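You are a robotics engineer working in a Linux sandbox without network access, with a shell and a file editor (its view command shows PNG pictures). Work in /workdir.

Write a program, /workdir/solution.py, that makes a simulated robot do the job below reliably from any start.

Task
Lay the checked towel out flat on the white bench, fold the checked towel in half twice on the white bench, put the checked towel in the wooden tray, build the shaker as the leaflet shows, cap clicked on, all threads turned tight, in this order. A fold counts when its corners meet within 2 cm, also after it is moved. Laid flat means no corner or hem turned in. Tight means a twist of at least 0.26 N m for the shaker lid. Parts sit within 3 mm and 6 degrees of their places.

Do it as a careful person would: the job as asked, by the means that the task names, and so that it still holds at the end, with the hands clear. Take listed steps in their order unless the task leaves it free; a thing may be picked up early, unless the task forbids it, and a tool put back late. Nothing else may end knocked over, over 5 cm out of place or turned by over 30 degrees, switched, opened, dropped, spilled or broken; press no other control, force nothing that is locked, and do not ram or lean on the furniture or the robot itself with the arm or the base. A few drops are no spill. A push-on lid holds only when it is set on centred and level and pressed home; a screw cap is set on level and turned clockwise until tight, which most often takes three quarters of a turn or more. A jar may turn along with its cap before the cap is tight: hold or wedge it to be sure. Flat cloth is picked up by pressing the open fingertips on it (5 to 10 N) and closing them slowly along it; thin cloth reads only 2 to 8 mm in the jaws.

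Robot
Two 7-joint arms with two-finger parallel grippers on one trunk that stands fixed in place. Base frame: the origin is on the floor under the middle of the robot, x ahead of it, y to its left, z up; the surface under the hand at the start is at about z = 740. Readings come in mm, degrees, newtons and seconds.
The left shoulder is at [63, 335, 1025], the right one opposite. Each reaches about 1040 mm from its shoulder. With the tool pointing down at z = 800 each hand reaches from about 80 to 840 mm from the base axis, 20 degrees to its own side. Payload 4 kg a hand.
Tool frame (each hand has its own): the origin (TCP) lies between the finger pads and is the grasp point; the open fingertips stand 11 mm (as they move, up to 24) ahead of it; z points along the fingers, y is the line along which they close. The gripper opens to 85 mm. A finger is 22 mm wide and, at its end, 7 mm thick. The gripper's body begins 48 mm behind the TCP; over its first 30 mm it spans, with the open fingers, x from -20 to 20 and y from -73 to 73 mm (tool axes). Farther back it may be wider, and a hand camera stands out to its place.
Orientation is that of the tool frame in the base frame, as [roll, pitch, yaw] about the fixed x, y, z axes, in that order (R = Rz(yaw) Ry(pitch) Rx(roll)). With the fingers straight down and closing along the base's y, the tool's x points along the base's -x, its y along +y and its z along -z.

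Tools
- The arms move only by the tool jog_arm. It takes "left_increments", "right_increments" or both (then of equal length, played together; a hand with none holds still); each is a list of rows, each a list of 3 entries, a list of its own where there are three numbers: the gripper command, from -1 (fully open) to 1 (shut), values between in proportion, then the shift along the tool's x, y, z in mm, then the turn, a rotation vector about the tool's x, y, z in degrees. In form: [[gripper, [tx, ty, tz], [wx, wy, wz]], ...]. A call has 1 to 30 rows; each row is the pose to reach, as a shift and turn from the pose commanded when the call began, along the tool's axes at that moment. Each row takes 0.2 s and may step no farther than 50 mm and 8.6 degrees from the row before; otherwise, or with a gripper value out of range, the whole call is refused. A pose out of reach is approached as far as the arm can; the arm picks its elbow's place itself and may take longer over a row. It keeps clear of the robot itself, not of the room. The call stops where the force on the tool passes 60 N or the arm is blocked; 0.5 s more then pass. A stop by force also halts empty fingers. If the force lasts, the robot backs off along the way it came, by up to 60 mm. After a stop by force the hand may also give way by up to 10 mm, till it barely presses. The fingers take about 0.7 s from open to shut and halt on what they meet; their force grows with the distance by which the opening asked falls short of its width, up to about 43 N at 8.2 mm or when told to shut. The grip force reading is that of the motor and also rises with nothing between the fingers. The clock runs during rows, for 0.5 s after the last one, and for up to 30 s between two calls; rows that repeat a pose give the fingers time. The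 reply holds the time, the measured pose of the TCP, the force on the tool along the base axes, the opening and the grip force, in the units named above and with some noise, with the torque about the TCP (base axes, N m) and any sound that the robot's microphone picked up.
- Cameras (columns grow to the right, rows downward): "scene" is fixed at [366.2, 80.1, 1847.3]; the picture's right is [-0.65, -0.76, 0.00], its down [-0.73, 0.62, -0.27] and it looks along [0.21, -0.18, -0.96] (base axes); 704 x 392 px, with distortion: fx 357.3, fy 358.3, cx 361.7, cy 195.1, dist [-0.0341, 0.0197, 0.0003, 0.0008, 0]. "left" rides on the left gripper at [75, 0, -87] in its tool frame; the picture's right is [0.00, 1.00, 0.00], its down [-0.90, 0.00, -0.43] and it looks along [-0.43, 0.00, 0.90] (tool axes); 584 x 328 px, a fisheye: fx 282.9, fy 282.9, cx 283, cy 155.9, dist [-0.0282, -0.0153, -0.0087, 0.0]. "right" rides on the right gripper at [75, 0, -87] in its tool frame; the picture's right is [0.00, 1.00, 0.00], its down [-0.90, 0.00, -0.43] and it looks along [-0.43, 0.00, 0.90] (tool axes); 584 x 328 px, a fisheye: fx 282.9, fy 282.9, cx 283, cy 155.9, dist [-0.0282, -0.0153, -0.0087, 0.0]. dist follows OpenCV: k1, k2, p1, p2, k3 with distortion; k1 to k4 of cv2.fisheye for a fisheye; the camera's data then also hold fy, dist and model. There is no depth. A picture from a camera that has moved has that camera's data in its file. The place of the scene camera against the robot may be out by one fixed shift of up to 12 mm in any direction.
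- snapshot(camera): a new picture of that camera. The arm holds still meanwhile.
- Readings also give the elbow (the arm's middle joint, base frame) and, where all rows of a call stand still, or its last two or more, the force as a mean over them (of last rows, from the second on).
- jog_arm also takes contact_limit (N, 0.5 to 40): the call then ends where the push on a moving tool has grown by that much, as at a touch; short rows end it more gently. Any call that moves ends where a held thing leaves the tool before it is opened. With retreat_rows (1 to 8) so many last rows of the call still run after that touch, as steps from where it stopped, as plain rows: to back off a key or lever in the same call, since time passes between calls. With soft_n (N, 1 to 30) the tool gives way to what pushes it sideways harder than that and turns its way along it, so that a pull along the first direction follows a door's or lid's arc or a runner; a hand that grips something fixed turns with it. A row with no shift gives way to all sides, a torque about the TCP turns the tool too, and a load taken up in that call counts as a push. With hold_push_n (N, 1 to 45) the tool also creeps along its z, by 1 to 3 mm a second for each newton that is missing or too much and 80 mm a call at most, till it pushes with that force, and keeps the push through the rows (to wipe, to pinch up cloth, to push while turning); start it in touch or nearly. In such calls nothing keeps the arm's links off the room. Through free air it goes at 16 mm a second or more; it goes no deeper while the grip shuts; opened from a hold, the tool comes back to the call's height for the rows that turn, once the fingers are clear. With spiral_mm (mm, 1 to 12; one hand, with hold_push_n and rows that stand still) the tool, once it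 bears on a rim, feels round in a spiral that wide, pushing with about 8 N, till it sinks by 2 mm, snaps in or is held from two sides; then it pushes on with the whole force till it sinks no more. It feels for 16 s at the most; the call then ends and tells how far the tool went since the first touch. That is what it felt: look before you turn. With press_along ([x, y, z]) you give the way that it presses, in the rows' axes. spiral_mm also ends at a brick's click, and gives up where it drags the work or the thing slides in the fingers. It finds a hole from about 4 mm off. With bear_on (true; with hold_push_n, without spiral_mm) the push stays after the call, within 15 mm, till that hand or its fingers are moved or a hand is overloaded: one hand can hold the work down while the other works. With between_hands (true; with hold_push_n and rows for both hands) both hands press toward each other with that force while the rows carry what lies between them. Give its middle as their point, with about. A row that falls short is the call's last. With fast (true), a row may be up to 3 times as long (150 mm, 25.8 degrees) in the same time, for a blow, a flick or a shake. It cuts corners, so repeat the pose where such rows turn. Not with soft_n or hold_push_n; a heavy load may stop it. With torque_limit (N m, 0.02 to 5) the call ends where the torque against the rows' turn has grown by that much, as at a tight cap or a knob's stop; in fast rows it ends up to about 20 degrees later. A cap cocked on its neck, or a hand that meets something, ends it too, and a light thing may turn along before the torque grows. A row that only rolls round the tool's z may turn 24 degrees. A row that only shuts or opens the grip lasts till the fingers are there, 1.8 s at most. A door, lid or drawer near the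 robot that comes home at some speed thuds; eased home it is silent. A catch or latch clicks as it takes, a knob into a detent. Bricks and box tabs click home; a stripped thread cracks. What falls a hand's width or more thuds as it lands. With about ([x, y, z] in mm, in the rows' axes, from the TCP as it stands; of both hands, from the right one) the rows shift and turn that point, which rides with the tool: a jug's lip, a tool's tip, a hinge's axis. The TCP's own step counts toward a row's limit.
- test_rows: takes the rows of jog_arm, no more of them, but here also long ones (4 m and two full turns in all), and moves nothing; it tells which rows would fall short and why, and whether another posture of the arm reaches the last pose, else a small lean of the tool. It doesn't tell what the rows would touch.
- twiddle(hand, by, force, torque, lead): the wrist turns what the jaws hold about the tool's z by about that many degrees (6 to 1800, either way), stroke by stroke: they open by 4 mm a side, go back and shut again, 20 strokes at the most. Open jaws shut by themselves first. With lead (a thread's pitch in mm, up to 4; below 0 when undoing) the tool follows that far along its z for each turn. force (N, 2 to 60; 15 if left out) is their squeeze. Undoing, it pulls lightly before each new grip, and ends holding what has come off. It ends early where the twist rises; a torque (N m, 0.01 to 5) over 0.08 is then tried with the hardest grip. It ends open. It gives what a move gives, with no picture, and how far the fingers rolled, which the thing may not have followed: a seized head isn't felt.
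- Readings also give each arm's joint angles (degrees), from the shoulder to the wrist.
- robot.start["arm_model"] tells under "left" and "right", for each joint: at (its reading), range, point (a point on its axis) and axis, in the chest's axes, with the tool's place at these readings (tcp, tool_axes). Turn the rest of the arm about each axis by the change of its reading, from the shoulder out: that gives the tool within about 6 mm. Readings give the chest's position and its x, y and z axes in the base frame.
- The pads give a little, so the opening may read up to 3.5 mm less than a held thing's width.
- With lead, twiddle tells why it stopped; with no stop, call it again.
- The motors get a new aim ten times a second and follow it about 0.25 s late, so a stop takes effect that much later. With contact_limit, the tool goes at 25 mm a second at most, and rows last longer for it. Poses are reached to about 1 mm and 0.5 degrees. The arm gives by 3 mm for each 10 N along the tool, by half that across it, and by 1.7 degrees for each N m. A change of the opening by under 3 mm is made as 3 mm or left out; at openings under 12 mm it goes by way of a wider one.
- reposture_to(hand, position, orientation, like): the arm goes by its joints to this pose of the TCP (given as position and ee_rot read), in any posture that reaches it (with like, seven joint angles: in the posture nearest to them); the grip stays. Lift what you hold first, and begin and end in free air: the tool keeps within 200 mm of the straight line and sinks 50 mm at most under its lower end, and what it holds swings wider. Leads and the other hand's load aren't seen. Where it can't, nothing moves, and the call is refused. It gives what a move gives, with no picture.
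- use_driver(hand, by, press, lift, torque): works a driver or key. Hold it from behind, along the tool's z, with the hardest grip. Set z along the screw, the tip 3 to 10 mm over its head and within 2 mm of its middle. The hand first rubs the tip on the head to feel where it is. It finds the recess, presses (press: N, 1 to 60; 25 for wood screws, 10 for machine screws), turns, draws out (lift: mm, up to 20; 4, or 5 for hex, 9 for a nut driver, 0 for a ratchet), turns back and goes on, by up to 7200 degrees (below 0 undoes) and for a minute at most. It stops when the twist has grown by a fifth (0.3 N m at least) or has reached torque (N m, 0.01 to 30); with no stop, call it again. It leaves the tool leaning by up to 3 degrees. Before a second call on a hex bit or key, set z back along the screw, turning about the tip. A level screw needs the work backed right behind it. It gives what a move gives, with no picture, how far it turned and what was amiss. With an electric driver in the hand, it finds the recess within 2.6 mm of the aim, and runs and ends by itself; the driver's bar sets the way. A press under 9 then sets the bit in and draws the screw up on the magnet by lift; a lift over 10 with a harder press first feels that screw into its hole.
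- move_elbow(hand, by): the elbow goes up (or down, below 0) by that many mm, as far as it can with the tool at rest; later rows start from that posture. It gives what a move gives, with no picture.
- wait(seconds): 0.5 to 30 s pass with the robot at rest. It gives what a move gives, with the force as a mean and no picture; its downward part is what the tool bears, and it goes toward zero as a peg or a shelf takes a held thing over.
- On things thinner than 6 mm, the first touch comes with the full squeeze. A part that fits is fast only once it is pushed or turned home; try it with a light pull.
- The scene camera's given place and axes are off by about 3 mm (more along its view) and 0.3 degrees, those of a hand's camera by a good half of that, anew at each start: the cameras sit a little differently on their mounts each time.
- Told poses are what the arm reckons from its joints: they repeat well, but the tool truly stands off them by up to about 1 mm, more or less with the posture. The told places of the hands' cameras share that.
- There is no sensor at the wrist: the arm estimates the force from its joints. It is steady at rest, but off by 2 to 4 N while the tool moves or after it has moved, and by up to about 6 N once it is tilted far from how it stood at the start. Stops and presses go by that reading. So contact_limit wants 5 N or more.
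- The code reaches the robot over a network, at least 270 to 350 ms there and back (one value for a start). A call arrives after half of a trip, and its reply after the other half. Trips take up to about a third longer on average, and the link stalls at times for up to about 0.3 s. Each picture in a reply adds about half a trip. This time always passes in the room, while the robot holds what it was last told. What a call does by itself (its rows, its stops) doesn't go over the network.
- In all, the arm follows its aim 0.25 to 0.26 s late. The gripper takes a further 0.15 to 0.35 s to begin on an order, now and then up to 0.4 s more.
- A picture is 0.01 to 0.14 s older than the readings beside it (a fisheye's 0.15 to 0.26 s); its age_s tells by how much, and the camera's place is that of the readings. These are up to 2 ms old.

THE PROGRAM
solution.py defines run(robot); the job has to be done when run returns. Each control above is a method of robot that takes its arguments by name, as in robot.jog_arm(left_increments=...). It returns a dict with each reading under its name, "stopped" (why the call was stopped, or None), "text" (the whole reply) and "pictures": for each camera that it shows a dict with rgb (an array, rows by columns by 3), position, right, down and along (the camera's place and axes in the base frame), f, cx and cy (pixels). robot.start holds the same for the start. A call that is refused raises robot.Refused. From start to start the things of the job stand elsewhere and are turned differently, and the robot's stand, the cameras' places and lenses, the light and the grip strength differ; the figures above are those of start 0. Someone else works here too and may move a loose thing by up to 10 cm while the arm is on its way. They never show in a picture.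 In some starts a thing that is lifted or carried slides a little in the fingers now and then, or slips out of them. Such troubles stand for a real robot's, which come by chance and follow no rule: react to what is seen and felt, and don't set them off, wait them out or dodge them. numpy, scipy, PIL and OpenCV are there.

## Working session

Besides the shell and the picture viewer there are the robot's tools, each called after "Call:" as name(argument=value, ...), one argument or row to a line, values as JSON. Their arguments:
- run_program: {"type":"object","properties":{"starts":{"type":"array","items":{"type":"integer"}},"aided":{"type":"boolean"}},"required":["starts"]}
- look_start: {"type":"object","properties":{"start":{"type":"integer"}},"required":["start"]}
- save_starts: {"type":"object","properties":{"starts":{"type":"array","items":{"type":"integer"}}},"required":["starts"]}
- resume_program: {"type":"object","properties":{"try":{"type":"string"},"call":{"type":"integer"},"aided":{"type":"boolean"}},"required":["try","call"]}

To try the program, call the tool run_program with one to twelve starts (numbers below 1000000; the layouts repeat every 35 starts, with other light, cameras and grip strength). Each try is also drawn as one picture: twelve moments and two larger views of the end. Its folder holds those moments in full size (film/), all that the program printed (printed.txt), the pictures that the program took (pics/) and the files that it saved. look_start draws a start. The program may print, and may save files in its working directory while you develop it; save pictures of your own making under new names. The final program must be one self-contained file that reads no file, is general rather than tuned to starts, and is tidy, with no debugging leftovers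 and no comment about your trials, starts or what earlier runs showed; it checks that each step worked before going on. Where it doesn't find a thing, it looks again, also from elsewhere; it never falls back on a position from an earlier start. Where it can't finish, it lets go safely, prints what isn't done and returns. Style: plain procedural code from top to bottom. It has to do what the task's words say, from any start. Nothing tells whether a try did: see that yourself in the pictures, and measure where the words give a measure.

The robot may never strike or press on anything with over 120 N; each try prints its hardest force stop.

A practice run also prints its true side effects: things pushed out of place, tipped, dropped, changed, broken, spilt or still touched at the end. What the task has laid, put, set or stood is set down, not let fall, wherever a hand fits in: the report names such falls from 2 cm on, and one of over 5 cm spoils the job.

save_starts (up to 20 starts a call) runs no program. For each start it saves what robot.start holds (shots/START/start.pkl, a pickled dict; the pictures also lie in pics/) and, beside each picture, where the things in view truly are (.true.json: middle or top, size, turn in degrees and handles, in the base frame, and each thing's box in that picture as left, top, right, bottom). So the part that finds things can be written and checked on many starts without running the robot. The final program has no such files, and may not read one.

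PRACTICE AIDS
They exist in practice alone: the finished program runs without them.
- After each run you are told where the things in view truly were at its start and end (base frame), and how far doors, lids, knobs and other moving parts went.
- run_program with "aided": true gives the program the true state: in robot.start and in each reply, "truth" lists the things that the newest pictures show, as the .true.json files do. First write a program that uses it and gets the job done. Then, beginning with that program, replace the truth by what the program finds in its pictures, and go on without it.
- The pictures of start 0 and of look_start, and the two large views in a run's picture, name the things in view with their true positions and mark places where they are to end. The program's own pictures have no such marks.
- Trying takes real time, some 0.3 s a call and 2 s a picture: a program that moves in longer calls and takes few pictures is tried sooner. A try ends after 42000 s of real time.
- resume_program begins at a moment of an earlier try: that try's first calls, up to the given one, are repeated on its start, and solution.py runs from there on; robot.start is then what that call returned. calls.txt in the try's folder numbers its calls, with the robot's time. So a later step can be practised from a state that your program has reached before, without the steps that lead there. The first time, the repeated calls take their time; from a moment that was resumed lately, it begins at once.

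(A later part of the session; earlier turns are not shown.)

```bash
cd /workdir && wc -l src/*.py solution.py && cat src/c_towel.py
```

```text
   251 src/a_motion.py
   392 src/b_eyes.py
   609 src/c_towel.py
   567 src/d_shaker.py
     3 src/variants.py
   154 src/z_dev.py
  1736 solution.py
  3712 total


# ---------------------------------------------------------------- holding cloth

def clamp(hands):
    """Shuts the fingers with their full force, which they only reach once they are off the bench."""
    play({hand: [here(hand, 6), here(hand, 6, 3 * UP), here(hand, 0, 3 * UP), here(hand, 0, 3 * UP)] for hand in hands})
    for _ in range(3):
        weak = [hand for hand in hands if now["reply"][hand + "_finger_force"] < 19]
        if weak:
            play({hand: [here(hand, gap(hand) + 4, UP), here(hand, 0, UP), here(hand, 0, UP)] for hand in weak})


def pinch(spots, opening):
    """Presses the open fingertips on the cloth at {hand: (place, yaw)} and closes them along it."""
    aim.update({hand: (yaw, UPRIGHT) for hand, (place, yaw) in spots.items()})
    tilts = {hand: level_tilt(hand, np.r_[place, TOP + 8], yaw) for hand, (place, yaw) in spots.items()}
    log("    >> tilts", {hand: round(float(np.linalg.norm(t))) for hand, t in tilts.items()})  #dev
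    glide({hand: by_tips(hand, np.r_[place, TOP + 60], yaw, tilts[hand], opening) for hand, (place, yaw) in spots.items()})
    for opening in (opening, opening + 6, opening + 12):
        goals = {hand: by_tips(hand, np.r_[place, TOP + 8], yaw, tilts[hand], opening) for hand, (place, yaw) in spots.items()}
        play({hand: line(pos(hand), rot(hand), *goal, step=99, count=3) + [goal] * 2 for hand, goal in goals.items()})
        closing = [opening] * 3 + list(np.linspace(opening, 13, (opening - 8) // 5))
        bear({hand: [here(hand, g, rot(hand)[:, 2] * (tip_reach(opening) - tip_reach(g))) for g in closing] for hand in spots}, 7)
        clamp(list(spots))
        spots = {hand: spots[hand] for hand in spots if gap(hand) < 0.5}
        if not spots:
            return
        play({hand: [here(hand, opening + 6)] * 2 for hand in spots})
    raise Trouble("the fingers did not catch the towel")


def sweep(goals, count, power=1.0, yaws=None, tilt=None):
    """Carries pinched cloth to {hand: fingertips}, starting and ending softly. With a power over 1 it goes across early."""
    progress = np.cumsum(np.convolve(np.ones(count), np.ones(4))) / (4 * count)
    paths = {}
    for hand, goal in goals.items():
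        start, (yaw0, tilt0) = tip(hand), aim[hand]
        aim[hand] = yaw1, tilt1 = yaws[hand] if yaws else yaw0, tilt0 if tilt is None else tilt
        offset = turn_vector(rot(hand) @ by_tips(hand, start, yaw0, tilt0)[1].T)
        paths[hand] = []
        for s in progress:
            tips = start + (goal - start) * [1 - (1 - s) ** power, 1 - (1 - s) ** power, s]
            r = by_tips(hand, tips, yaw0 + (yaw1 - yaw0) * s, np.multiply(tilt0, 1 - s) + np.multiply(tilt1, s))[1]
            r = turn(offset * (1 - s)) @ r
            paths[hand].append((tips - 24 * r[:, 2], r, 0))
    play(paths)
    check_held(goals)


def check_held(hands):
    if any(gap(hand) < 0.4 for hand in hands):
        raise Trouble("the towel slipped out of the fingers")


def has_layers(hand, count):
    return 0.9 * count - 0.2 < gap(hand) < count + 3.3


def let_go(hands, opening, rise=80):
    play({hand: [here(hand, opening)] * 3 + line(pos(hand), rot(hand), *here(hand, opening, (UP - rot(hand)[:, 2]) * rise / 2), count=5)
          for hand in hands})


def scoop(place, inward, opening):
    """The right hand takes the far end of the edge that the left holds up: one finger holds it down while the other slides in under it.
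    That slackens the edge, so the left hand draws it straight before the fingers shut."""
    def pose(g, lead=0):
        tilt = np.cross(np.r_[inward, 0], UP) * min(10, math.degrees(math.asin(2 / (g + 7))))
        p, r, _ = by_tips("right", np.r_[place + inward * (opening - 10 - g / 2), TOP + 9], yaw_across(inward, 0), tilt, g)
        return p, r, max(13, g - lead)
    first, slack = pose(opening), pos("left")
    move("right", first[0] + 40 * UP, first[1], opening)
    if move("right", first[0], step=8, contact_limit=12):
        return False
    tw("scoop", "right")  #dev
    closing = [pose(g, 5) for g in np.linspace(opening, 13, (opening - 8) // 5)]
    bear({"right": [first] * 3 + closing}, 10, press_along=downward("right"), bear_on=True)
    tw("raised", "right")  #dev
    move("left", slack + 10 * unit(tip("left") - tip("right")), step=3)
    tw("drawn", "right")  #dev
    clamp(["right"])
    log("    >> scoop", gap("right"))  #dev
    tw("scooped", "right")  #dev
    if has_layers("right", 2):
        return True
    move("left", slack, step=3)
    return False


def grip_overhang(hand, place, inward, r, opening, way, bite, layers, holds=lambda: True):
    """Takes a hem that hangs over the bench's edge by its two faces, or else lets it be. The lower fingertip follows way: (inward, z)."""
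    side = np.sign(r[:2, 1] @ inward)
    drift = 1.3 * (r[:2, 2] - inward * (r[:2, 2] @ inward)) / -r[2, 2]

    def pose(s, z, g=opening):
        return by_finger(np.r_[place + inward * s + drift * (TOP + 8 - z), z], r, g, side)
    entry = pose(*way[0])
    move(hand, pose(way[0][0], TOP + 50)[0], r, opening)
    move(hand, pose(way[0][0], TOP + 8)[0])
    if move(hand, entry[0], step=5, contact_limit=10):
        deepest = way[0][1] + pos(hand)[2] - entry[0][2] + 2
        log("    !! deepest", deepest)  #dev
        if deepest > TOP - 10:
            raise Trouble("there is no room for the fingers beside the bench")
        way = [(s, max(z, deepest)) for s, z in way]
    play({hand: line(pos(hand), rot(hand), *pose(*way[1]), count=3) + [pose(*point) for point in way[2:] + way[-1:]]})
    tw("under", hand)  #dev
    last, z = way[-1]
    closing = [pose(last + (bite - last) * s, z, opening + (13 - opening) * s) for s in np.linspace(0, 1, 13)]
    play({hand: jaws_first(closing) + [pose(bite, z, 0)] * 3})
    if now["reply"][hand + "_finger_force"] < 19:
        clamp([hand])
    log("    >> overhang", gap(hand))  #dev
    if has_layers(hand, layers) and holds():
        return True
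    tw("missed", hand)  #dev
    play({hand: jaws_first(closing[::-1]) + [pose(*point) for point in way[-1:] + way[::-1]] + [pose(way[0][0], TOP + 50)]})
    return False


def slide_off(hand, way, opening):
    """Opens a little, with the lower finger kept still, draws the fingers out along this way and lifts them."""
    tips, r = tip(hand), rot(hand)
    shifts = [np.multiply(way, s) for s in (0, 0, 0, *range(0, 50, 5))]
    play({hand: [by_finger(tips + shift, r, opening, -1) for shift in shifts + [shifts[-1] + z * UP for z in (15, 50)]]})


# ---------------------------------------------------------------- the towel

LONG, WIDE = 452.0, 314.0


def look_pose(hand, centre):
    """A pose beside centre from which the hand's camera looks straight down."""
    side = 1 if hand == "left" else -1
    return np.r_[centre + [0, side * 165], TOP + 260], turn([-25 * side, 0, 0]) @ down(-90 * side), 85


def hover(centre):
    goals = {hand: look_pose(hand, np.array(centre, float)) for hand in HANDS}
    for hand in reversed(HANDS):
        if np.linalg.norm(turn_vector(goals[hand][1] @ rot(hand).T)) > 50:
            swing(hand, *goals[hand][:2])
    glide(goals)


def look_down(centre):
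    hover(centre)
    return [snap(hand) for hand in HANDS]


def find_scene():
    """Finds the towel, the bench's front edge, the foot of the leaflet and the tray."""
    first = [prepared(now["robot"].start["pictures"][hand], 85) for hand in HANDS]
    swing("left", [430, 200, 1080], down(-120))
    first.append(snap("left"))
    draw_elbow_in()
    outline = towel_outline(first, (550, -100), 450)
    centres = [(520, -100), (520, 80), (520, -250)]
    if outline is not None:
        centres.insert(0, outline.mean(0))
    for _ in range(6):
        centre = centres.pop(0)
        mark("start")  #dev
        pics = look_down(centre)
        outline = towel_outline(pics, centre, 330)
        if outline is not None and np.linalg.norm(outline.mean(0) - centre) < 25:
            break
        if outline is not None:
            centres.insert(0, outline.mean(0))
        if not centres:
            raise Trouble("the towel was not found")
    if outline is None:
        raise Trouble("the towel was not found")
    middle, near = outline.mean(0), outline[:, 0].min()
    edge = front_edge(pics, middle[1], near - 150, near + 25) or front_edge(look_down(centre - [80, 0]), middle[1], near - 220, near + 25)
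    if edge is None:
        raise Trouble("the bench's edge was not found")
    scene.update(middle=middle, outline=outline, edge=edge, foot=leaflet_foot(pics, middle[1], edge + 385, edge + 560))
    scene["tray"] = tray_pose(first + pics, middle + [30, 320], edge) or look_at_tray(middle + [30, 320])
    log("    >> scene", middle.round(), round(edge, 1), [round(scene["foot"](middle[1] + y)) for y in (-156, 156)], scene["tray"])  #dev
    return pics


def look_at_tray(guess):
    for shift in ((0, -50), (0, 70), (110, 0), (-90, 0)):
        p = np.r_[guess + shift, TOP + 280]
        swing("left", p, lean("left", p, -90))
        mark("tray")  #dev
        tray = tray_pose([snap("left")], guess, scene["edge"])
        if tray:
            log("    >> tray", tray)  #dev
            return tray
    raise Trouble("the tray was not found")


def tray_rim(near, far):
    """The y of the tray's rightmost point between these distances from the bench's edge."""
    centre, angle = scene["tray"]
    corners = [centre + (a * heading(angle) + b * heading(angle + 90))[:2] for a, b in ((-145, 110), (-145, -110), (145, -110), (145, 110))]
    rim = np.vstack([np.linspace(a, b, 40) for a, b in zip(corners, corners[1:])])
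    return rim[(rim[:, 0] > scene["edge"] + near) & (rim[:, 0] < scene["edge"] + far), 1].min(initial=1000)


def nudge_tray():
    """Slides the tray a little to the left where it leaves the towel too little room. Tells whether it did."""
    need = min(40, scene["middle"][1] + max(191 - tray_rim(-50, 240), 161 - tray_rim(-50, LONG + 13)))
    log("    >> nudge", round(need))  #dev
    if need < 8:
        return False
    centre, angle = scene["tray"]
    pose = lambda s, z: by_tips("left", np.r_[centre, TOP + z] + s * heading(angle + 90), angle - 90, opening=85)
    move("left", *pose(60, 140))
    move("left", *pose(60, 16), step=20)
    move("left", *pose(93 + need, 16), step=6, contact_limit=25)
    play({"left": [here("left", 85, shift) for shift in ((0, -12, 0), (0, -12, 120))]})
    scene["tray"] = look_at_tray(centre + [0, need])
    return True


def nudge_leaflet():
    """Slides the leaflet a little back where it leaves the towel too little room. Tells whether it did."""
    ys = {"left": scene["middle"][1] + 50, "right": scene["middle"][1] - 140}
    need = {hand: np.clip(scene["edge"] + LONG + 7 - scene["foot"](y), -14, 43) for hand, y in ys.items()}
    log("    >> leaflet", need)  #dev
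    if max(need.values()) < 16:
        return False
    hover(scene["middle"])

    def pose(hand, s, z):
        side = 1 if hand == "left" else -1
        return by_tips(hand, np.array([scene["foot"](ys[hand]) - 7 + s, ys[hand], TOP + z + 3]), -90 * side, (-20 * side, 0, 0))
    play({hand: [pose(hand, -40, 90), pose(hand, -14, 30), pose(hand, -14, 9), pose(hand, -14, 9)] for hand in HANDS})
    tw("leaflet", "left")  #dev
    goals = {hand: pose(hand, need[hand] + 50 * pose(hand, need[hand], 9)[1][0, 2], 9) for hand in HANDS}
    play({hand: line(pos(hand), rot(hand), *goal, count=10) for hand, goal in goals.items()}, contact_limit=12)
    tw("leaflet pushed", "left")  #dev
    play({hand: [here(hand, 0, shift) for shift in ((-10, 0, 8), (-50, 0, 90))] for hand in HANDS})
    return True


def pinch_row(cells, row, left, right, opening):
    """Pinches the towel with both hands, at these offsets (away, to the left) from the two outer squares of a row."""
    a, b = check_at(cells, row, 7)[0], check_at(cells, row, 0)[0]
    across = unit(a - b)
    axes = np.array([-left_of(across), across])
    pinch({"left": (a + left @ axes, yaw_across(axes[0], -90)), "right": (b + right @ axes, yaw_across(axes[0], 90))}, opening)


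def lay_back(y, longer):
    """Lifts the pinched towel, so that its flaps fall open, and lays it down with its far hem first. It hangs longer by {hand: mm}."""
    near = min(scene["edge"], math.sqrt(700 ** 2 - (SHOULDER["left"][1] - y - 135) ** 2) - 237)
    left, right = tip("left"), tip("right")
    sides = {"left": left[1], "right": right[1] + 4}
    sweep({hand: np.array([left[0] - 33, sides[hand], TOP + 290 + longer[hand]]) for hand in HANDS}, 12, yaws={"left": -90, "right": 90})
    y -= (sides["left"] + sides["right"]) / 2
    sweep({hand: np.array([near + 380, y + sides[hand], TOP + 245 + longer[hand]]) for hand in HANDS}, 7)
    sweep({hand: np.array([near + 125 - longer[hand], y + sides[hand], TOP + 35 + 0.7 * longer[hand]]) for hand in HANDS}, 16, 1.7)
    let_go(HANDS, 45)


def shake_out(pics, y):
    """Takes the crumpled towel at two squares on its far side and lays it down anew."""
    outline = towel_outline(pics, scene["middle"], 330)
    if outline is None:
        raise Trouble("the towel was lost from sight")
    dots = np.array([p for pic in pics for p in dark_checks(pic, TOP + 4)])

    def square(offset):
        nearest = dots[np.linalg.norm(dots - outline.mean(0) - offset, axis=1).argmin()]
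        return dots[np.linalg.norm(dots - nearest, axis=1) < 14].mean(0)
    pinch({"left": (square((34, 129)) + [14.5, -5], -90), "right": (square((72, -140)) + [8, -18], 90)}, 50)
    lay_back(y - 18, {"left": 0, "right": 35})


def drape(cells, reach, y, far):
    """Hangs the towel by the ends of its far hem in front of the bench, and draws it up over the edge till that hem is at far."""
    def hold(columns, aside):
        seen = [column for column in columns if (0, column) in cells] or columns[:1]
        column = next((column for column in seen if reach[column] >= 22), seen[0])
        return 14 if reach[column] >= 22 else -5, aside if column == columns[0] else PITCH * (column - columns[0])
    edge = scene["edge"]
    holds = {"left": hold((7, 6), -5), "right": hold((0, 1), -19)}
    pinch_row(cells, 0, holds["left"], holds["right"], 46)
    span = 7 * PITCH + holds["left"][1] - holds["right"][1]
    span = np.clip(np.linalg.norm(tip("left") - tip("right")), span - 8, span + 1)
    sides = {"left": y + span / 2, "right": y - span / 2}
    to = lambda x, z, way: {hand: np.array([x, sides[hand], z]) + way * (holds[hand][0] - 14) for hand in HANDS}
    sweep(to(edge - 25, TOP + 445, UP), 22, 0.8, {"left": -90, "right": 90})
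    sweep(to(edge - 20, TOP + 260, UP), 6)
    sweep(to(far - 42, TOP + 28, heading(0)), 22, tilt=(0, -20, 0))
    sweep(to(far - 42, TOP + 20, heading(0)), 2)
    stroke = [(0, 0), (0, 0), (6, -3), (12, -6), (18, -9), (24, -11), (20, 5), (15, 25), (10, 45), (5, 65)]
< truncated lines 304-332 >
...s, reach = {}, None
    for attempt in range(8):
        counts = row_counts(cells, 10)
        depth = check_at(cells, 0, 4)[0][0] - scene["edge"] if cells else 0
        try:
            mark("l1")  #dev
            if counts[5:8].sum() >= 18 and depth > 335:
                pull_back(cells, 6, 105)
            elif counts[:4].sum() < 18:
                shake_out(pics, y)
            elif depth > 245 and (min(reach[[0, 7]]) < 22 or (reach < 22).sum() > 1):
                pull_back(cells, 2 if counts[3] == 8 else 1, 80)
            else:
                mark("flat")  #dev
                drape(cells, reach, y, far)
        except Trouble:
            log("    !! flat step failed")  #dev
            let_go_safely()
        pics = look_down((scene["edge"] + 215, y))
        cells = scene["cells"] = lattice(pics, TOP + 2.5)
        reach = hem_reach(pics, cells) if cells else None
        log("    >> rows", row_counts(cells, 11), reach)  #dev
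        if attempt == STOP_L1: raise Cap()  #dev
        if lies_flat(cells, reach, 8 - attempt // 2, far):
            return
    raise Trouble("the towel would not lie flat")


def fold_across():
    """Lifts the towel by its middle line, so that it hangs doubled, and draws it on to the bench with its hems overhanging."""
    edge = scene["edge"]
    y = min(scene["middle"][1] + 8, tray_rim(-50, 240) - 186)
    pinch_row(scene["cells"], 5, (4, -13), (6, -10), 44)
    span, skew = np.linalg.norm(tip("left") - tip("right")), 10
    left = y + WIDE / 2 - 18
    to = lambda x, z: {"left": np.array([x, left, z]), "right": np.array([x, left - span, z])}
    sweep(to(tip("left")[0], TOP + 250), 10, yaws={"left": -90, "right": 90})
    sweep(to(edge - 40, TOP + 250), 9)
    sweep(to(edge - 20, TOP + 160), 4)
    goals, slant = to(edge + 184, TOP + 12), math.degrees(skew / span)
    goals["right"][0] += skew
    sweep(goals, 18, yaws={"left": slant - 90, "right": slant + 90}, tilt=(0, 20, 0))
    let_go(HANDS, 30)
    for shift in (165, 130):
        mark("f1")  #dev
        scene["views"] = look_down((max(edge + shift, 235 + shift), y))
        scene["cells"] = lattice(scene["views"], TOP + 6)
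        counts = row_counts(scene["cells"], 8)
        log("    >> rows", counts)  #dev
        if counts[1:5].sum() >= 26 and counts[6:].sum() <= 3:
            return
    raise Trouble("the first fold is not even")


def carry(goals, rolls, count):
    """Carries the flap to {hand: fingertips}, while the hands roll to {hand: roll}."""
    paths = {}
    for hand, goal in goals.items():
        start, roll = tip(hand), now[hand + " roll"]
        offset = turn_vector(rot(hand) @ rolled(hand, start, roll).T)
        paths[hand] = []
        for s in np.arange(1, count + 1) / count:
            tips = start + (goal - start) * s
            r = turn(offset * (1 - s)) @ rolled(hand, tips, roll + (rolls[hand] - roll) * s)
            paths[hand].append((tips - 24 * r[:, 2], r, 0))
        now[hand + " roll"] = rolls[hand]
    play(paths)


def tension():
    return (now["reply"]["left_force"][0] - now["reply"]["right_force"][0]) / 2


def take_left_side(cells):
    """The left hand takes the two overhanging corners and lifts the left edge by them. Then the right takes the far end of that edge.
    Gives how far from its usual place the left hand holds the corners."""
    edge, ahead, leftward = scene["edge"], np.array([1.0, 0]), np.array([0, 1.0])
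    square, away, across = check_at(cells, 5, 7)
    side = (square + 13 * across)[1]
    corner = np.array([edge - 16, side - 6 + stripes_end(scene["views"][0], np.array([edge - 2, side]), ahead, leftward)])
    log("    >> left side", round(corner[1] + 6 - side))  #dev
    above = np.r_[corner + 20, TOP + 120]
    swing("left", above, rolled("left", above, -28, 12))
    square = check_at(cells, 0, 7)[0]
    above = np.r_[square + [0, -145], TOP + 190]
    swing("right", above, lean("right", above, 0))

    def hold_down(*heights):
        play({"right": [by_tips("right", np.r_[square - 20 * away - 30 * across, TOP + z], 0, (0, 15, 0)) for z in heights]})
        bear({"right": [here("right", 0)] * 4}, 9, press_along=downward("right"), bear_on=True)

    def both_come_up():
        """Lifts the corners. Where one stays behind, the other is laid back."""
        tw("c shut", "left")  #dev
        grip = pos("left"), rot("left")
        move("right", pos("right") + 25 * UP, step=10)
        now.update({"left roll": -28, "right roll": 0})
        carry({"left": tip("left") + [3 - 75 * rot("left")[0, 2], -13, 53]}, {"left": -15}, 6)
        log("    >> lifted", gap("left"))  #dev
        if gap("left") >= 2.05:
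            return True
        tw("c slipped", "left")  #dev
        move("left", *grip, step=10)
        hold_down(20, 12, 12)
        return False
    hold_down(60, 60, 30, 12, 12)
    way = [(-16, TOP - 41), (16, TOP - 40), (16, TOP - 25), (19, TOP - 8), (26, TOP + 7)]
    r = rolled("left", np.r_[corner, TOP], -28, 12)
    shifts = (0, 0), (2, 4), (3, -4), (2, 9), (3, 0)
    shifts = [(-9, 0)] * FORCE + list(shifts[FORCE:])  #dev
    held = next((shift for shift in shifts if grip_overhang("left", corner + shift, -leftward, r, 85, way, 33, 2, both_come_up)), None)
    if held is None:
        raise Trouble("the fingers did not catch the two corners")
    for attempt in range(5):
        above = np.r_[square + [0, -10], TOP + 120]
        move("right", above, lean("right", above, 0), 80)
        mark("rod")  #dev
        seen = end_check(snap("right"), square, ahead, leftward, 11)
        log("    >> rod end moved", None if seen is None else (seen - square).round())  #dev
        if seen is not None and (seen - square)[1] > -20 and np.linalg.norm(seen - square) < 45:
            square = seen
        place = square - 3 * away + (5 - min(attempt, 3)) * across
        place[1] = max(place[1] - 4, min(place[1], tray_rim(place[0] - edge - 14, place[0] - edge + 14) - 26))
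        if scoop(place, -across, 44):
            return held
        let_go(["right"], 44, 40)
    raise Trouble("the fingers did not catch the end of the fold")


def slid_by(pics, corner, along):
    """How far the lower half has slid to the left at its near and its far end, going by its outer squares."""
    dots = np.array([p for pic in pics for p in dark_checks(pic, TOP + 4)]).reshape(-1, 2) - corner
    ahead, off = dots @ along, dots @ left_of(along) - 32
    shown = (abs(off) < 24) & (ahead > 5) & (ahead < 240) & (dots[:, 0] + corner[0] > scene["edge"] + 10)
    outer = shown & ~(shown & (abs(ahead - ahead[:, None]) < 15) & (off < off[:, None] - 10)).any(1)
    halves = [(np.median(ahead[half]), np.median(off[half])) for half in (outer & (ahead < 120), outer & (ahead >= 120)) if half.any()]
    log("    >> outer", np.round(halves).tolist())  #dev
    if len(halves) == 2 and halves[1][0] - halves[0][0] > 100:
        return np.polyval(np.polyfit(*np.transpose(halves), 1), (0, LONG / 2))
    return [np.median(off[outer]) if outer.any() else 0] * 2


def lower_corners(y):
    """The two right corners of the half that lies on the bench, which are expected at about this y."""
    ahead, leftward = np.array([1.0, 0]), np.array([0, 1.0])
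    mark("f2 top")  #dev
    near = end_check(snap("left"), np.array([scene["edge"] + 30, y + 36]), -ahead, -leftward)
    far = end_check(snap("right"), np.array([scene["edge"] + 235, y + 30]), ahead, -leftward)
    log("    >> base", near, far)  #dev
    if near is None and far is None:
        raise Trouble("the towel's lower half was not seen")
    near, far = far - [203, -20] if near is None else near, near + [203, -20] if far is None else far
    along = unit(far - near)
    return near - 25 * along - 32 * left_of(along), far + 3 * along - 32 * left_of(along)


def fold_along():
    """Turns the left half over on to the right one like a page, and aims it at where the lower corners are seen."""
    square, away, across = check_at(scene["cells"], 5, 0)
    near = square - 22 * away - 32 * across
    held = take_left_side(scene["cells"])
    edge, span, slack = scene["edge"], np.linalg.norm(tip("right") - tip("left")) + 1, math.inf

    def flap(x, y, z, far_y, far_z, left_roll, right_roll, count):
        """Carries the flap on, and brings the hands closer for the next step where they stretch its edge."""
        nonlocal span
        far = np.array([x + math.sqrt(span ** 2 - (far_y - y) ** 2 - (far_z - z) ** 2), far_y, TOP + far_z])
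        carry({"left": np.array([x, y, TOP + z]), "right": far}, {"left": left_roll, "right": right_roll}, count)
        check_held(HANDS)
        if tension() > slack + 1.8:
            span = max(span - tension() + slack, 202)
    y = tip("right")[1] - 8
    rest = max(min(tray_rim(-50, 240) - 222, scene["middle"][1] - 36), near[1] + 30)
    flap(edge + 12, y, 55, y + 4, 50, -15, -10, 6)
    span, slack = np.clip(span + 2, 211, 218), np.clip(tension(), 0, 1.5)
    flap(edge + 12, rest + 245, 74, rest + 268, 76, -10, -5, 8)
    flap(edge + 14, rest + 174, 130, rest + 192, 129, 0, 0, 6)
    near, far = lower_corners(rest)

    def approach(short, z, far_z, roll, count):
        log("    >> corners", near.round(), far.round())  #dev
        flap(near[0] + 7.5 + held[0], near[1] + 39 - held[1] + short, z, far[1] + 32 + short, far_z, roll, roll * 8 / 7, count)
    approach(128, 127, 130, 0, 2)
    approach(92, 100, 123, 13, 4)
    for step in ((52, 62, 102, 26, 5), (22, 36, 72, 31, 4)):
        approach(*step)
        mark("f2 pull")  #dev
        slid = slid_by([snap(hand) for hand in HANDS], near, unit(far - near))
        near, far = near + [0, slid[0]], far + [0, slid[1]]
    for step in ((7, 21, 44, 34, 3), (1, 14, 22, 35, 2)):
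        approach(*step)
        along = unit(far - near)
        mark("f2 low")  #dev
        pushed = 2 - side_line(snap("left"), near + along * max(-2, edge - 6 - near[0]), along, -left_of(along))
        near = near + [0, pushed]
    approach(1, 12 + 0.6 * np.clip(pushed, 0, 8), 15, 35, 2)
    tw("f2 laid", "left")  #dev
    slide_off("right", (0.15, -0.8, 0.5), 26)
    tw("f2 far off", "right")  #dev
    slide_off("left", (-1, 0, 0), 13)
    tw("f2 open", "left")  #dev
    above = np.r_[max(near[0] + 80, 380), near[1] + 300, TOP + 220]
    move("left", above, lean("left", above, 0), 85)
    scene["packet"] = near, unit(far - near)
    check_packet(near)


def check_packet(corner):
    """The squares of the top layer must lie in rows that end about over this corner of the lower one."""
    middle = corner + [LONG / 4, WIDE / 4]
    for shift, height in ((25, 230), (-20, 190), (-60, 150)):
        p = np.r_[middle + [shift, 0], TOP + height]
        move("right", p, lean("right", p, 0), 85)
        mark("packet")  #dev
        pic = snap("right")
        cells = lattice([pic], TOP + 9)
        rows = np.flatnonzero(row_counts(cells, 8) >= 2)
        log("    >> packet", row_counts(cells, 8))  #dev
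        if 3 <= len(rows) <= 6 and np.linalg.norm(check_at(cells, rows[-1], 0)[0] - corner - [33, 0]) < 55:
            return
    if towel_outline([pic], middle, 200) is None:
        raise Trouble("the folded towel was not found")
    print("The folded towel's top layer is not smooth.")


def take_packet(r):
    """The right hand slides the packet a little over the bench's edge, and the left takes all its layers there."""
    edge, (corner, along) = scene["edge"], scene["packet"]
    x, y = corner + along * LONG / 2 + left_of(along) * (WIDE / 4 - 5) + [32, 0]
    aside, above = np.array([x, y - 170, TOP + 220]), np.array([edge - 12, corner[1] + 30, TOP + 130])
    move("right", aside, lean("right", aside, 0), 70)
    swing("left", above, r)
    play({"right": [by_tips("right", np.array([x, y, TOP + z]), 0, opening=70) for z in (90, 60, 25, 8, 2, 2)]})
    free, overhang, shy = 22, 22, np.interp(edge, (230, 330), (6, 0))
    for _ in range(4):
        mark("t pushed")  #dev
        pics = [snap("left")]
        while corner[0] > edge - overhang + 3 and len(pics) < 9:
            short = min(corner[0] - edge + overhang, 22)
            log("    >> short", round(short), corner.round())  #dev
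            shifts = np.linspace(0, short + free, 3 + int(short + free) // 4)
            play({"right": [here("right", 70, (-shift, 0, 0)) for shift in (*shifts[1:], shifts[-1])]})
            pics.append(snap("left"))
            corner, free = corner + checks_shift(pics[-2:], corner + [50, 45], (-0.5 * short - 2, 0)), 0
        log("    >> hem", corner.round())  #dev
        deep = min(edge - 7 - corner[0], 27)
        depth = 22 if deep < 21 or edge < 260 else 32
        way = [(-12, TOP - depth), (deep - shy, TOP - depth + 1), (deep - 0.7 * shy, TOP - depth / 2), (deep, TOP - 4), (deep + 5, TOP + 10)]
        if grip_overhang("left", corner + [0, 30], np.array([1.0, 0]), r, 85, way, deep + 9 + shy, 4):
            tw("t pinched", "left")  #dev
            play({"right": [here("right", 70, shift) for shift in ((6, 0, 8), (8, 0, 50), (40, -200, 190))]})
            return
        move("left", above)
        overhang = min(overhang + 5, 32, edge - 205)
    raise Trouble("the fingers did not catch all the layers")


def put_in_tray():
    """Lifts the packet by its hems and draws it over the tray's far rim down into the tray."""
    centre, angle = scene["tray"] = look_at_tray(scene["tray"][0])
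    slope = np.interp(scene["edge"], (230, 330), (30, 42))
    sideways = np.clip((-200 - scene["packet"][0][1]) / 4.7, 0, 16)

    def slant(yaw, back):
        return turn_vector(turn(heading(yaw + 90) * -back) @ turn(heading(yaw) * -sideways))
    take_packet(turn(slant(0, slope)) @ down(-90))
    aim["left"] = (-90, slant(0, slope))
    sweep({"left": np.r_[tip("left")[:2] + [170, 0], TOP + 290]}, 15, 0.8, tilt=slant(0, 0))
    along = heading(angle)[:2]
    sweep({"left": np.r_[centre + 160 * along, TOP + 290]}, 14, yaws={"left": angle - 90}, tilt=slant(angle, 0))
    tw("t hang", "left")  #dev
    sweep({"left": np.r_[centre + 160 * along, TOP + 255]}, 3)
    sweep({"left": np.r_[centre - 86 * along - 44 * left_of(along), TOP + 15]}, 22, 1.2, tilt=slant(angle, 30))
    tw("t laid", "left")  #dev
    tips, r = tip("left"), rot("left")
    side = np.sign(r[:2, 1] @ along)
    retreat = [(6, 0, 13), (6, 0, 13), (10, 0, 20), (10, 0, 26), (10, 0, 26)] + [(10 + 4 * k, 7 * k, 26) for k in range(1, 9)]
    play({"left": [by_finger(tips + np.r_[-along * back, z], r, opening, side) for back, z, opening in retreat]})
    for shift in (-25, 30):
        p = np.r_[centre + [0, shift], TOP + 230]
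        move("left", p, lean("left", p, -90), 85)
        mark("end")  #dev
        outline = towel_outline([snap("left")], centre, 220)
        log("    >> in tray", None if outline is None else (outline.mean(0) - centre).round())  #dev
        if outline is not None and np.linalg.norm(outline.mean(0) - centre) < 50:
            return
    raise Trouble("the towel does not lie well inside the tray")
```

```bash
cd /workdir && cat src/b_eyes.py | head -220; grep -n "def side_place" -A25 src/d_shaker.py
```

```text
# ---------------------------------------------------------------- pictures

PITCH = 39.0  # of the towel's checks


def bent(pic, angle):
    """Distance from the picture's centre, in focal lengths, of a ray at this angle to the camera's axis."""
    k = pic["dist"]
    return angle * (1 + k[0] * angle ** 2 + k[1] * angle ** 4 + k[2] * angle ** 6 + k[3] * angle ** 8)


def project(pic, points):
    d = np.asarray(points, float) - pic["position"]
    x, y, z = d @ np.array(pic["right"]), d @ np.array(pic["down"]), d @ np.array(pic["along"])
    r = np.hypot(x, y) + 1e-9
    scale = bent(pic, np.minimum(np.arctan2(r, z), 1.3)) / r
    return np.stack([pic["cx"] + pic["f"] * scale * x, pic["cy"] + pic["fy"] * scale * y], -1)


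def prepared(pic, opening):
    """A hand camera's picture with the bench scaled to white, and with the pixels that the fingers leave free."""
    rgb = pic["rgb"].astype(np.float32)
    middle = rgb[:190, 70:-70].reshape(-1, 3)
    low, high = np.percentile(middle.min(1), (55, 92))
    white = np.median(middle[(middle.min(1) >= low) & (middle.min(1) <= high)], 0)
    y, x = np.indices(rgb.shape[:2])
    x, y = (x - pic["cx"]) / pic["f"], (y - pic["cy"]) / pic["fy"]
    angles = np.linspace(0, 1.3, 100)
    angle = np.interp(np.hypot(x, y), bent(pic, angles), angles)
    z = np.hypot(x, y) / np.tan(angle + 1e-9) + 1e-9
    back = np.maximum(0.90 * y + 0.43 * z, 1e-6)
    ahead = 64 * (0.90 * z - 0.43 * y) / back - 87
    aside = abs(x) / back
    finger = (86 * aside > opening / 2 - 4) & ((64 * aside < opening / 2 + 14) | (ahead < -14))
    hidden = (ahead < -38) | (ahead < tip_reach(opening) + 3) & finger
    return dict(pic, rgb=rgb / white, free=~hidden & (angle < 0.98))


def snap(hand):
    reply = now["robot"].snapshot(camera=hand)
    log_snap(hand, reply)  #dev
    return prepared(reply["pictures"][hand], gap(hand))


def sample(pic, points, image=None):
    """The picture's values at a grid of points; nan where it does not show them."""
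    uv = project(pic, points).astype(np.float32)
    image = (pic["rgb"] if image is None else image).astype(np.float32)
    image[~pic["free"]] = math.nan
    return cv2.remap(image, uv[..., 0], uv[..., 1], cv2.INTER_LINEAR, borderValue=(math.nan,) * 3)


def grid(centre, half, z, step):
    a = np.arange(-half, half + step / 2, step)
    x, y = np.meshgrid(centre[0] + a, centre[1] + a, indexing="ij")
    return np.stack([x, y, np.full_like(x, z)], -1)


def disc(mm, step=2.0):
    n = int(mm / step) | 1
    return cv2.getStructuringElement(cv2.MORPH_ELLIPSE, (n, n))


def ramp(v, low, high):
    return np.clip((v - low) / (high - low), 0, 1).astype(np.float32)


def hue(pic, name):
    """How much each pixel has the colour of a thing, from 0 to 1."""
    rgb = cv2.GaussianBlur(pic["rgb"], (0, 0), 0.7)
    r, g, b = np.moveaxis(rgb / (rgb.sum(-1, keepdims=True) + 0.15), -1, 0)
    if name == "cap":
        return ramp(g - b, 0.06, 0.2) * ramp(g - r, 0.0, 0.04)
    if name == "ring":
        return cv2.morphologyEx(ramp(r - b, 0.08, 0.3) * ramp(r - g, 0.04, 0.14), cv2.MORPH_TOPHAT, disc(44))
    if name == "lid":
        return ramp(b - r, 0.08, 0.2) * ramp(b - g, 0.04, 0.1)
    if name == "bottle":
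        return ramp(np.minimum(g, b) - r, 0.02, 0.06) * ramp(g - b, -0.07, -0.04)
    if name == "tray":
        return ramp(r - b, 0.08, 0.16) * ramp(g - b, 0.0, 0.03)
    plain = 1 - ramp(np.ptp(rgb, axis=-1) / (rgb.mean(-1) + 0.1), 0.25, 0.45)
    if name == "strainer":
        return np.log(rgb.mean(-1) + 0.1) * plain
    grey = np.log(rgb.mean(-1) + 0.1)
    return np.minimum(abs(grey - cv2.medianBlur(grey, 5)) + abs(grey - cv2.GaussianBlur(grey, (0, 0), 2)) / 2, 0.15) * cv2.erode(plain, disc(14)) / 0.15


def band(inner, outer, step, reach):
    r = np.linalg.norm(grid((0, 0), reach, 0, step), axis=-1)
    k = ramp(r, inner - step / 2, inner + step / 2) ** (inner > 0) * (1 - ramp(r, outer - step / 2, outer + step / 2))
    return k / k.sum()


LOOKS = {"ball": (19, (9, 18), (23, 28), 0.2), "strainer": (22, (20, 25), (8, 17), 0.45), "ring": (6, (26, 30), (14, 23), 0.3),
         "lid": (14, (0, 29), (33, 39), 0.5), "cap": (10, (0, 13), (16, 21), 0.5)}


def spot(pic, name, centre, half, foot=TOP + 4, allowed=None):
    """The best match of a small part in a picture: its place and how clear it is (1 is the least that counts)."""
    height, inside, outside, least = LOOKS[name]
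    points = grid(centre, half + 42, foot + height, 1.5)
    like = sample(pic, points, hue(pic, name))
    seen = np.isfinite(like).astype(np.float32)
    plus, minus = band(*inside, 1.5, 42), band(*outside, 1.5, 42)
    mean = lambda image, kernel: cv2.filter2D(image, -1, kernel, borderType=cv2.BORDER_CONSTANT)
    like = np.nan_to_num(like)
    score = mean(like, plus) / (mean(seen, plus) + 1e-6) - mean(like, minus) / (mean(seen, minus) + 1e-6)
    good = (mean(seen, plus) > 0.9) & (mean(seen, minus) > 0.7) & (np.linalg.norm(points[..., :2] - centre[:2], axis=-1) < half)
    if allowed:
        good &= allowed(points)
    score = np.where(good, score, 0)
    i, j = np.unravel_index(score.argmax(), score.shape)
    near = np.linalg.norm(points - points[i, j], axis=-1) < 7
    weight = np.maximum(score[near] - 0.85 * score[i, j], 0) + 1e-9
    return weight @ points[near][:, :2] / weight.sum(), score[i, j] / least


def loop_heading(pic, centre, z):
    """The direction in which the ring's loop stands out."""
    turns = np.arange(0, 360, 5)
    like = sample(pic, np.array([[np.r_[centre, z] + r * heading(a) for r in range(36, 56, 2)] for a in turns]), hue(pic, "ring"))
    return bearing(np.nansum(like, 1) @ np.array([heading(a) for a in turns]))


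def cap_pose(pic, centre):
    """The cap's tilt and the heading of its axis: 90 where its outline is square, 180 where its dark hollow shows."""
    points = grid(centre, 24, TOP + 14, 0.5)
    green = np.float32(points[sample(pic, points, hue(pic, "cap")) > 0.5][:, :2])
    _, (first, second), angle = cv2.minAreaRect(green)
    shades = sample(pic, np.array([[np.r_[centre, TOP + 20] + r * heading(a) for a in range(0, 360, 15)] for r in (5, 11.5)]))
    inner, rim = np.median(shades[..., 1], 1)
    log("    >> cap pose", round(len(green) / 4 / (first + 0.5) / (second + 0.5), 2), round(first, 1), round(second, 1), round(angle), round(float(inner / rim), 2))  #dev
    if len(green) / 4 > 0.84 * (first + 0.5) * (second + 0.5):
        return 90, (angle + 90 * (first < second)) % 180 - 90
    return 180 * (inner < 0.6 * rim), 0


def bottle_axis(tilt, az):
    return heading(az) * math.sin(math.radians(tilt)) + UP * math.cos(math.radians(tilt))


def bottle_middle(x, y, tilt):
    return np.array([x, y, TOP + 2 + 75 * math.cos(math.radians(tilt)) + 29 * math.sin(math.radians(tilt))])


def bottle_misfit(views, x, y, tilt, az):
    """How badly the outline of a bottle in this pose matches the teal in the pictures: -1 is a perfect match."""
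    axis, side = bottle_axis(tilt, az), heading(az + 90)
    angles = np.linspace(0, 2 * math.pi, 24, endpoint=False)[:, None]
    circle = np.cos(angles) * side + np.sin(angles) * np.cross(axis, side)
    shell = bottle_middle(x, y, tilt) + np.vstack([r * circle + along * axis for along, r in ((-75, 29), (50, 29), (75, 26.5))])
    gain = total = 0
    for pic, like in views:
        outline = np.zeros(like.shape, np.uint8)
        cv2.fillConvexPoly(outline, cv2.convexHull(np.int32(project(pic, shell) * 16)), 255, cv2.LINE_AA, 4)
        outline = outline * pic["free"] / np.float32(255)
        gain += np.sum(outline * (2 * like - 1))
        total += like.sum()
    return -gain / max(total, 1)


def bottle_pose(pics, centre, half, allowed):
    """Fits a cylinder to the teal: its middle, its tilt and the heading of its mouth."""
    points = grid(centre, half, TOP + 30, 3.0)
    views, blobs = [], []
    for pic in pics:
        like = hue(pic, "bottle") * pic["free"]
        blob = cv2.morphologyEx(np.uint8(like > 0.5), cv2.MORPH_CLOSE, disc(30))
        count, labels = cv2.connectedComponents(cv2.morphologyEx(blob, cv2.MORPH_OPEN, disc(30)))
        found = [(sample(pic, points, labels == k) > 0.5) & allowed(points) for k in range(1, count)]
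        if found and max(map(np.sum, found)) > 150:
            k = np.argmax(list(map(np.sum, found)))
            contours = cv2.findContours(np.uint8(labels == k + 1), cv2.RETR_EXTERNAL, cv2.CHAIN_APPROX_SIMPLE)[0]
            body = cv2.drawContours(np.zeros_like(blob), contours, -1, 1, -1)
            views.append((pic, np.maximum(like * cv2.dilate(body, disc(14)), cv2.erode(body, disc(10)))))
            blobs.append((pic["position"][:2], points[found[k]][:, :2]))
    if not views:
        return None
    eye, blob = max(blobs, key=lambda b: len(b[1]))
    c = blob.mean(0)
    az = bearing(np.linalg.svd(blob - c, full_matrices=False)[2][0])

    def fit(pose, start, steps):
        f = minimize(lambda v: bottle_misfit(views, *pose(v)), start, method="Nelder-Mead",
                     options=dict(initial_simplex=np.vstack([start, start + np.diag(steps)]), xatol=0.3, fatol=1e-3, maxfev=170))
        return f.fun, pose(f.x)
    fits = [fit(lambda v: (*v, 0, 0), c + (eye - c) * 0.2, (12, 12))]
    if fits[0][0] > -0.88:
        fits += [fit(lambda v: (*v[:2], np.clip(v[2], 50, 90), v[3]), np.r_[c, 80, a], (15, 15, -20, 12)) for a in (az, az + 180)]
    misfit, (x, y, tilt, az) = min(fits)
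    middle = bottle_middle(x, y, tilt)
    if tilt > 78:
        ends = np.array([[middle + 20 * UP + heading(az) * way * k for k in range(52, 66)] for way in (1, -1)])
        shade = np.ma.masked_invalid([sample(pic, ends) for pic, _ in views]).mean((0, 2, 3)).filled(0)
        tilt, az = 90, az + 180 * (shade[0] < shade[1])
    return (middle, tilt, (az + 180) % 360 - 180) if misfit < -0.5 else None


def dark_checks(pic, z):
    """Where the dark squares of the towel's pattern lie."""
    points = grid(np.array(pic["position"]) + 60 * np.array(pic["along"]), 330, z, 2.0)
    grey = sample(pic, points).mean(-1)
    seen = np.isfinite(grey)
    grey = cv2.GaussianBlur(np.where(seen, grey, 0.9), (0, 0), 1.3)
    lows = (grey <= cv2.erode(grey, np.ones((9, 9)))) & (cv2.erode(np.uint8(seen), np.ones((7, 7))) > 0)
    lows[:12] = lows[-12:] = lows[:, :12] = lows[:, -12:] = False
    angles = np.arange(24) * math.pi / 12
    found = []
    for i, j in np.argwhere(lows):
        ring = grey[np.round(i + 8 * np.cos(angles)).astype(int), np.round(j + 8 * np.sin(angles)).astype(int)]
        if grey[i, j] < 0.52 * np.median(ring) and np.percentile(ring, 20) > 1.45 * grey[i, j]:
            weight = np.maximum(0.6 * grey[i, j] + 0.4 * np.percentile(ring, 20) - grey[i - 4:i + 5, j - 4:j + 5], 0)
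            found.append(np.tensordot(weight, points[i - 4:i + 5, j - 4:j + 5, :2]) / weight.sum())
    return found


def lattice(pics, z):
339:def side_place():
340-    """A clear place beside the bottle."""
341-    x, y = scene["work"] + [110, -95]
342-    return np.array([min(x, scene["foot"](y) - 65), y])
343-
344-
345-def tip_over(grip):
346-    """Sets the toppled cap down with the end that was under the camera turned up. A few such quarter turns stand it upright."""
347-    place, r = side_place(), turn(25 * UP) @ turn([0, -68, 0]) @ down(0)
348-    if bring("cap", grip, place):
349-        p = np.r_[place, TOP + 70] - 16 * r[:, 2]
350-        rise(p[2])
351-        swing("right", p, r)
352-        sink("right", TOP + 12)
353-        tw("tipped", "right")  #dev
354-        jaws("right", 48)
355-        move("right", pos("right") - 40 * r[:, 2] + 20 * UP, step=15)
356-        loose["cap"] = place
357-        rise()
358-
359-
360-def hook_on(grip, aside):
361-    """Dips one side of the ring or lid down beside the neck, draws that side against the neck and levels it there."""
362-    r = rot("right")
363-
364-    def pose(offset, z, tilt):
```

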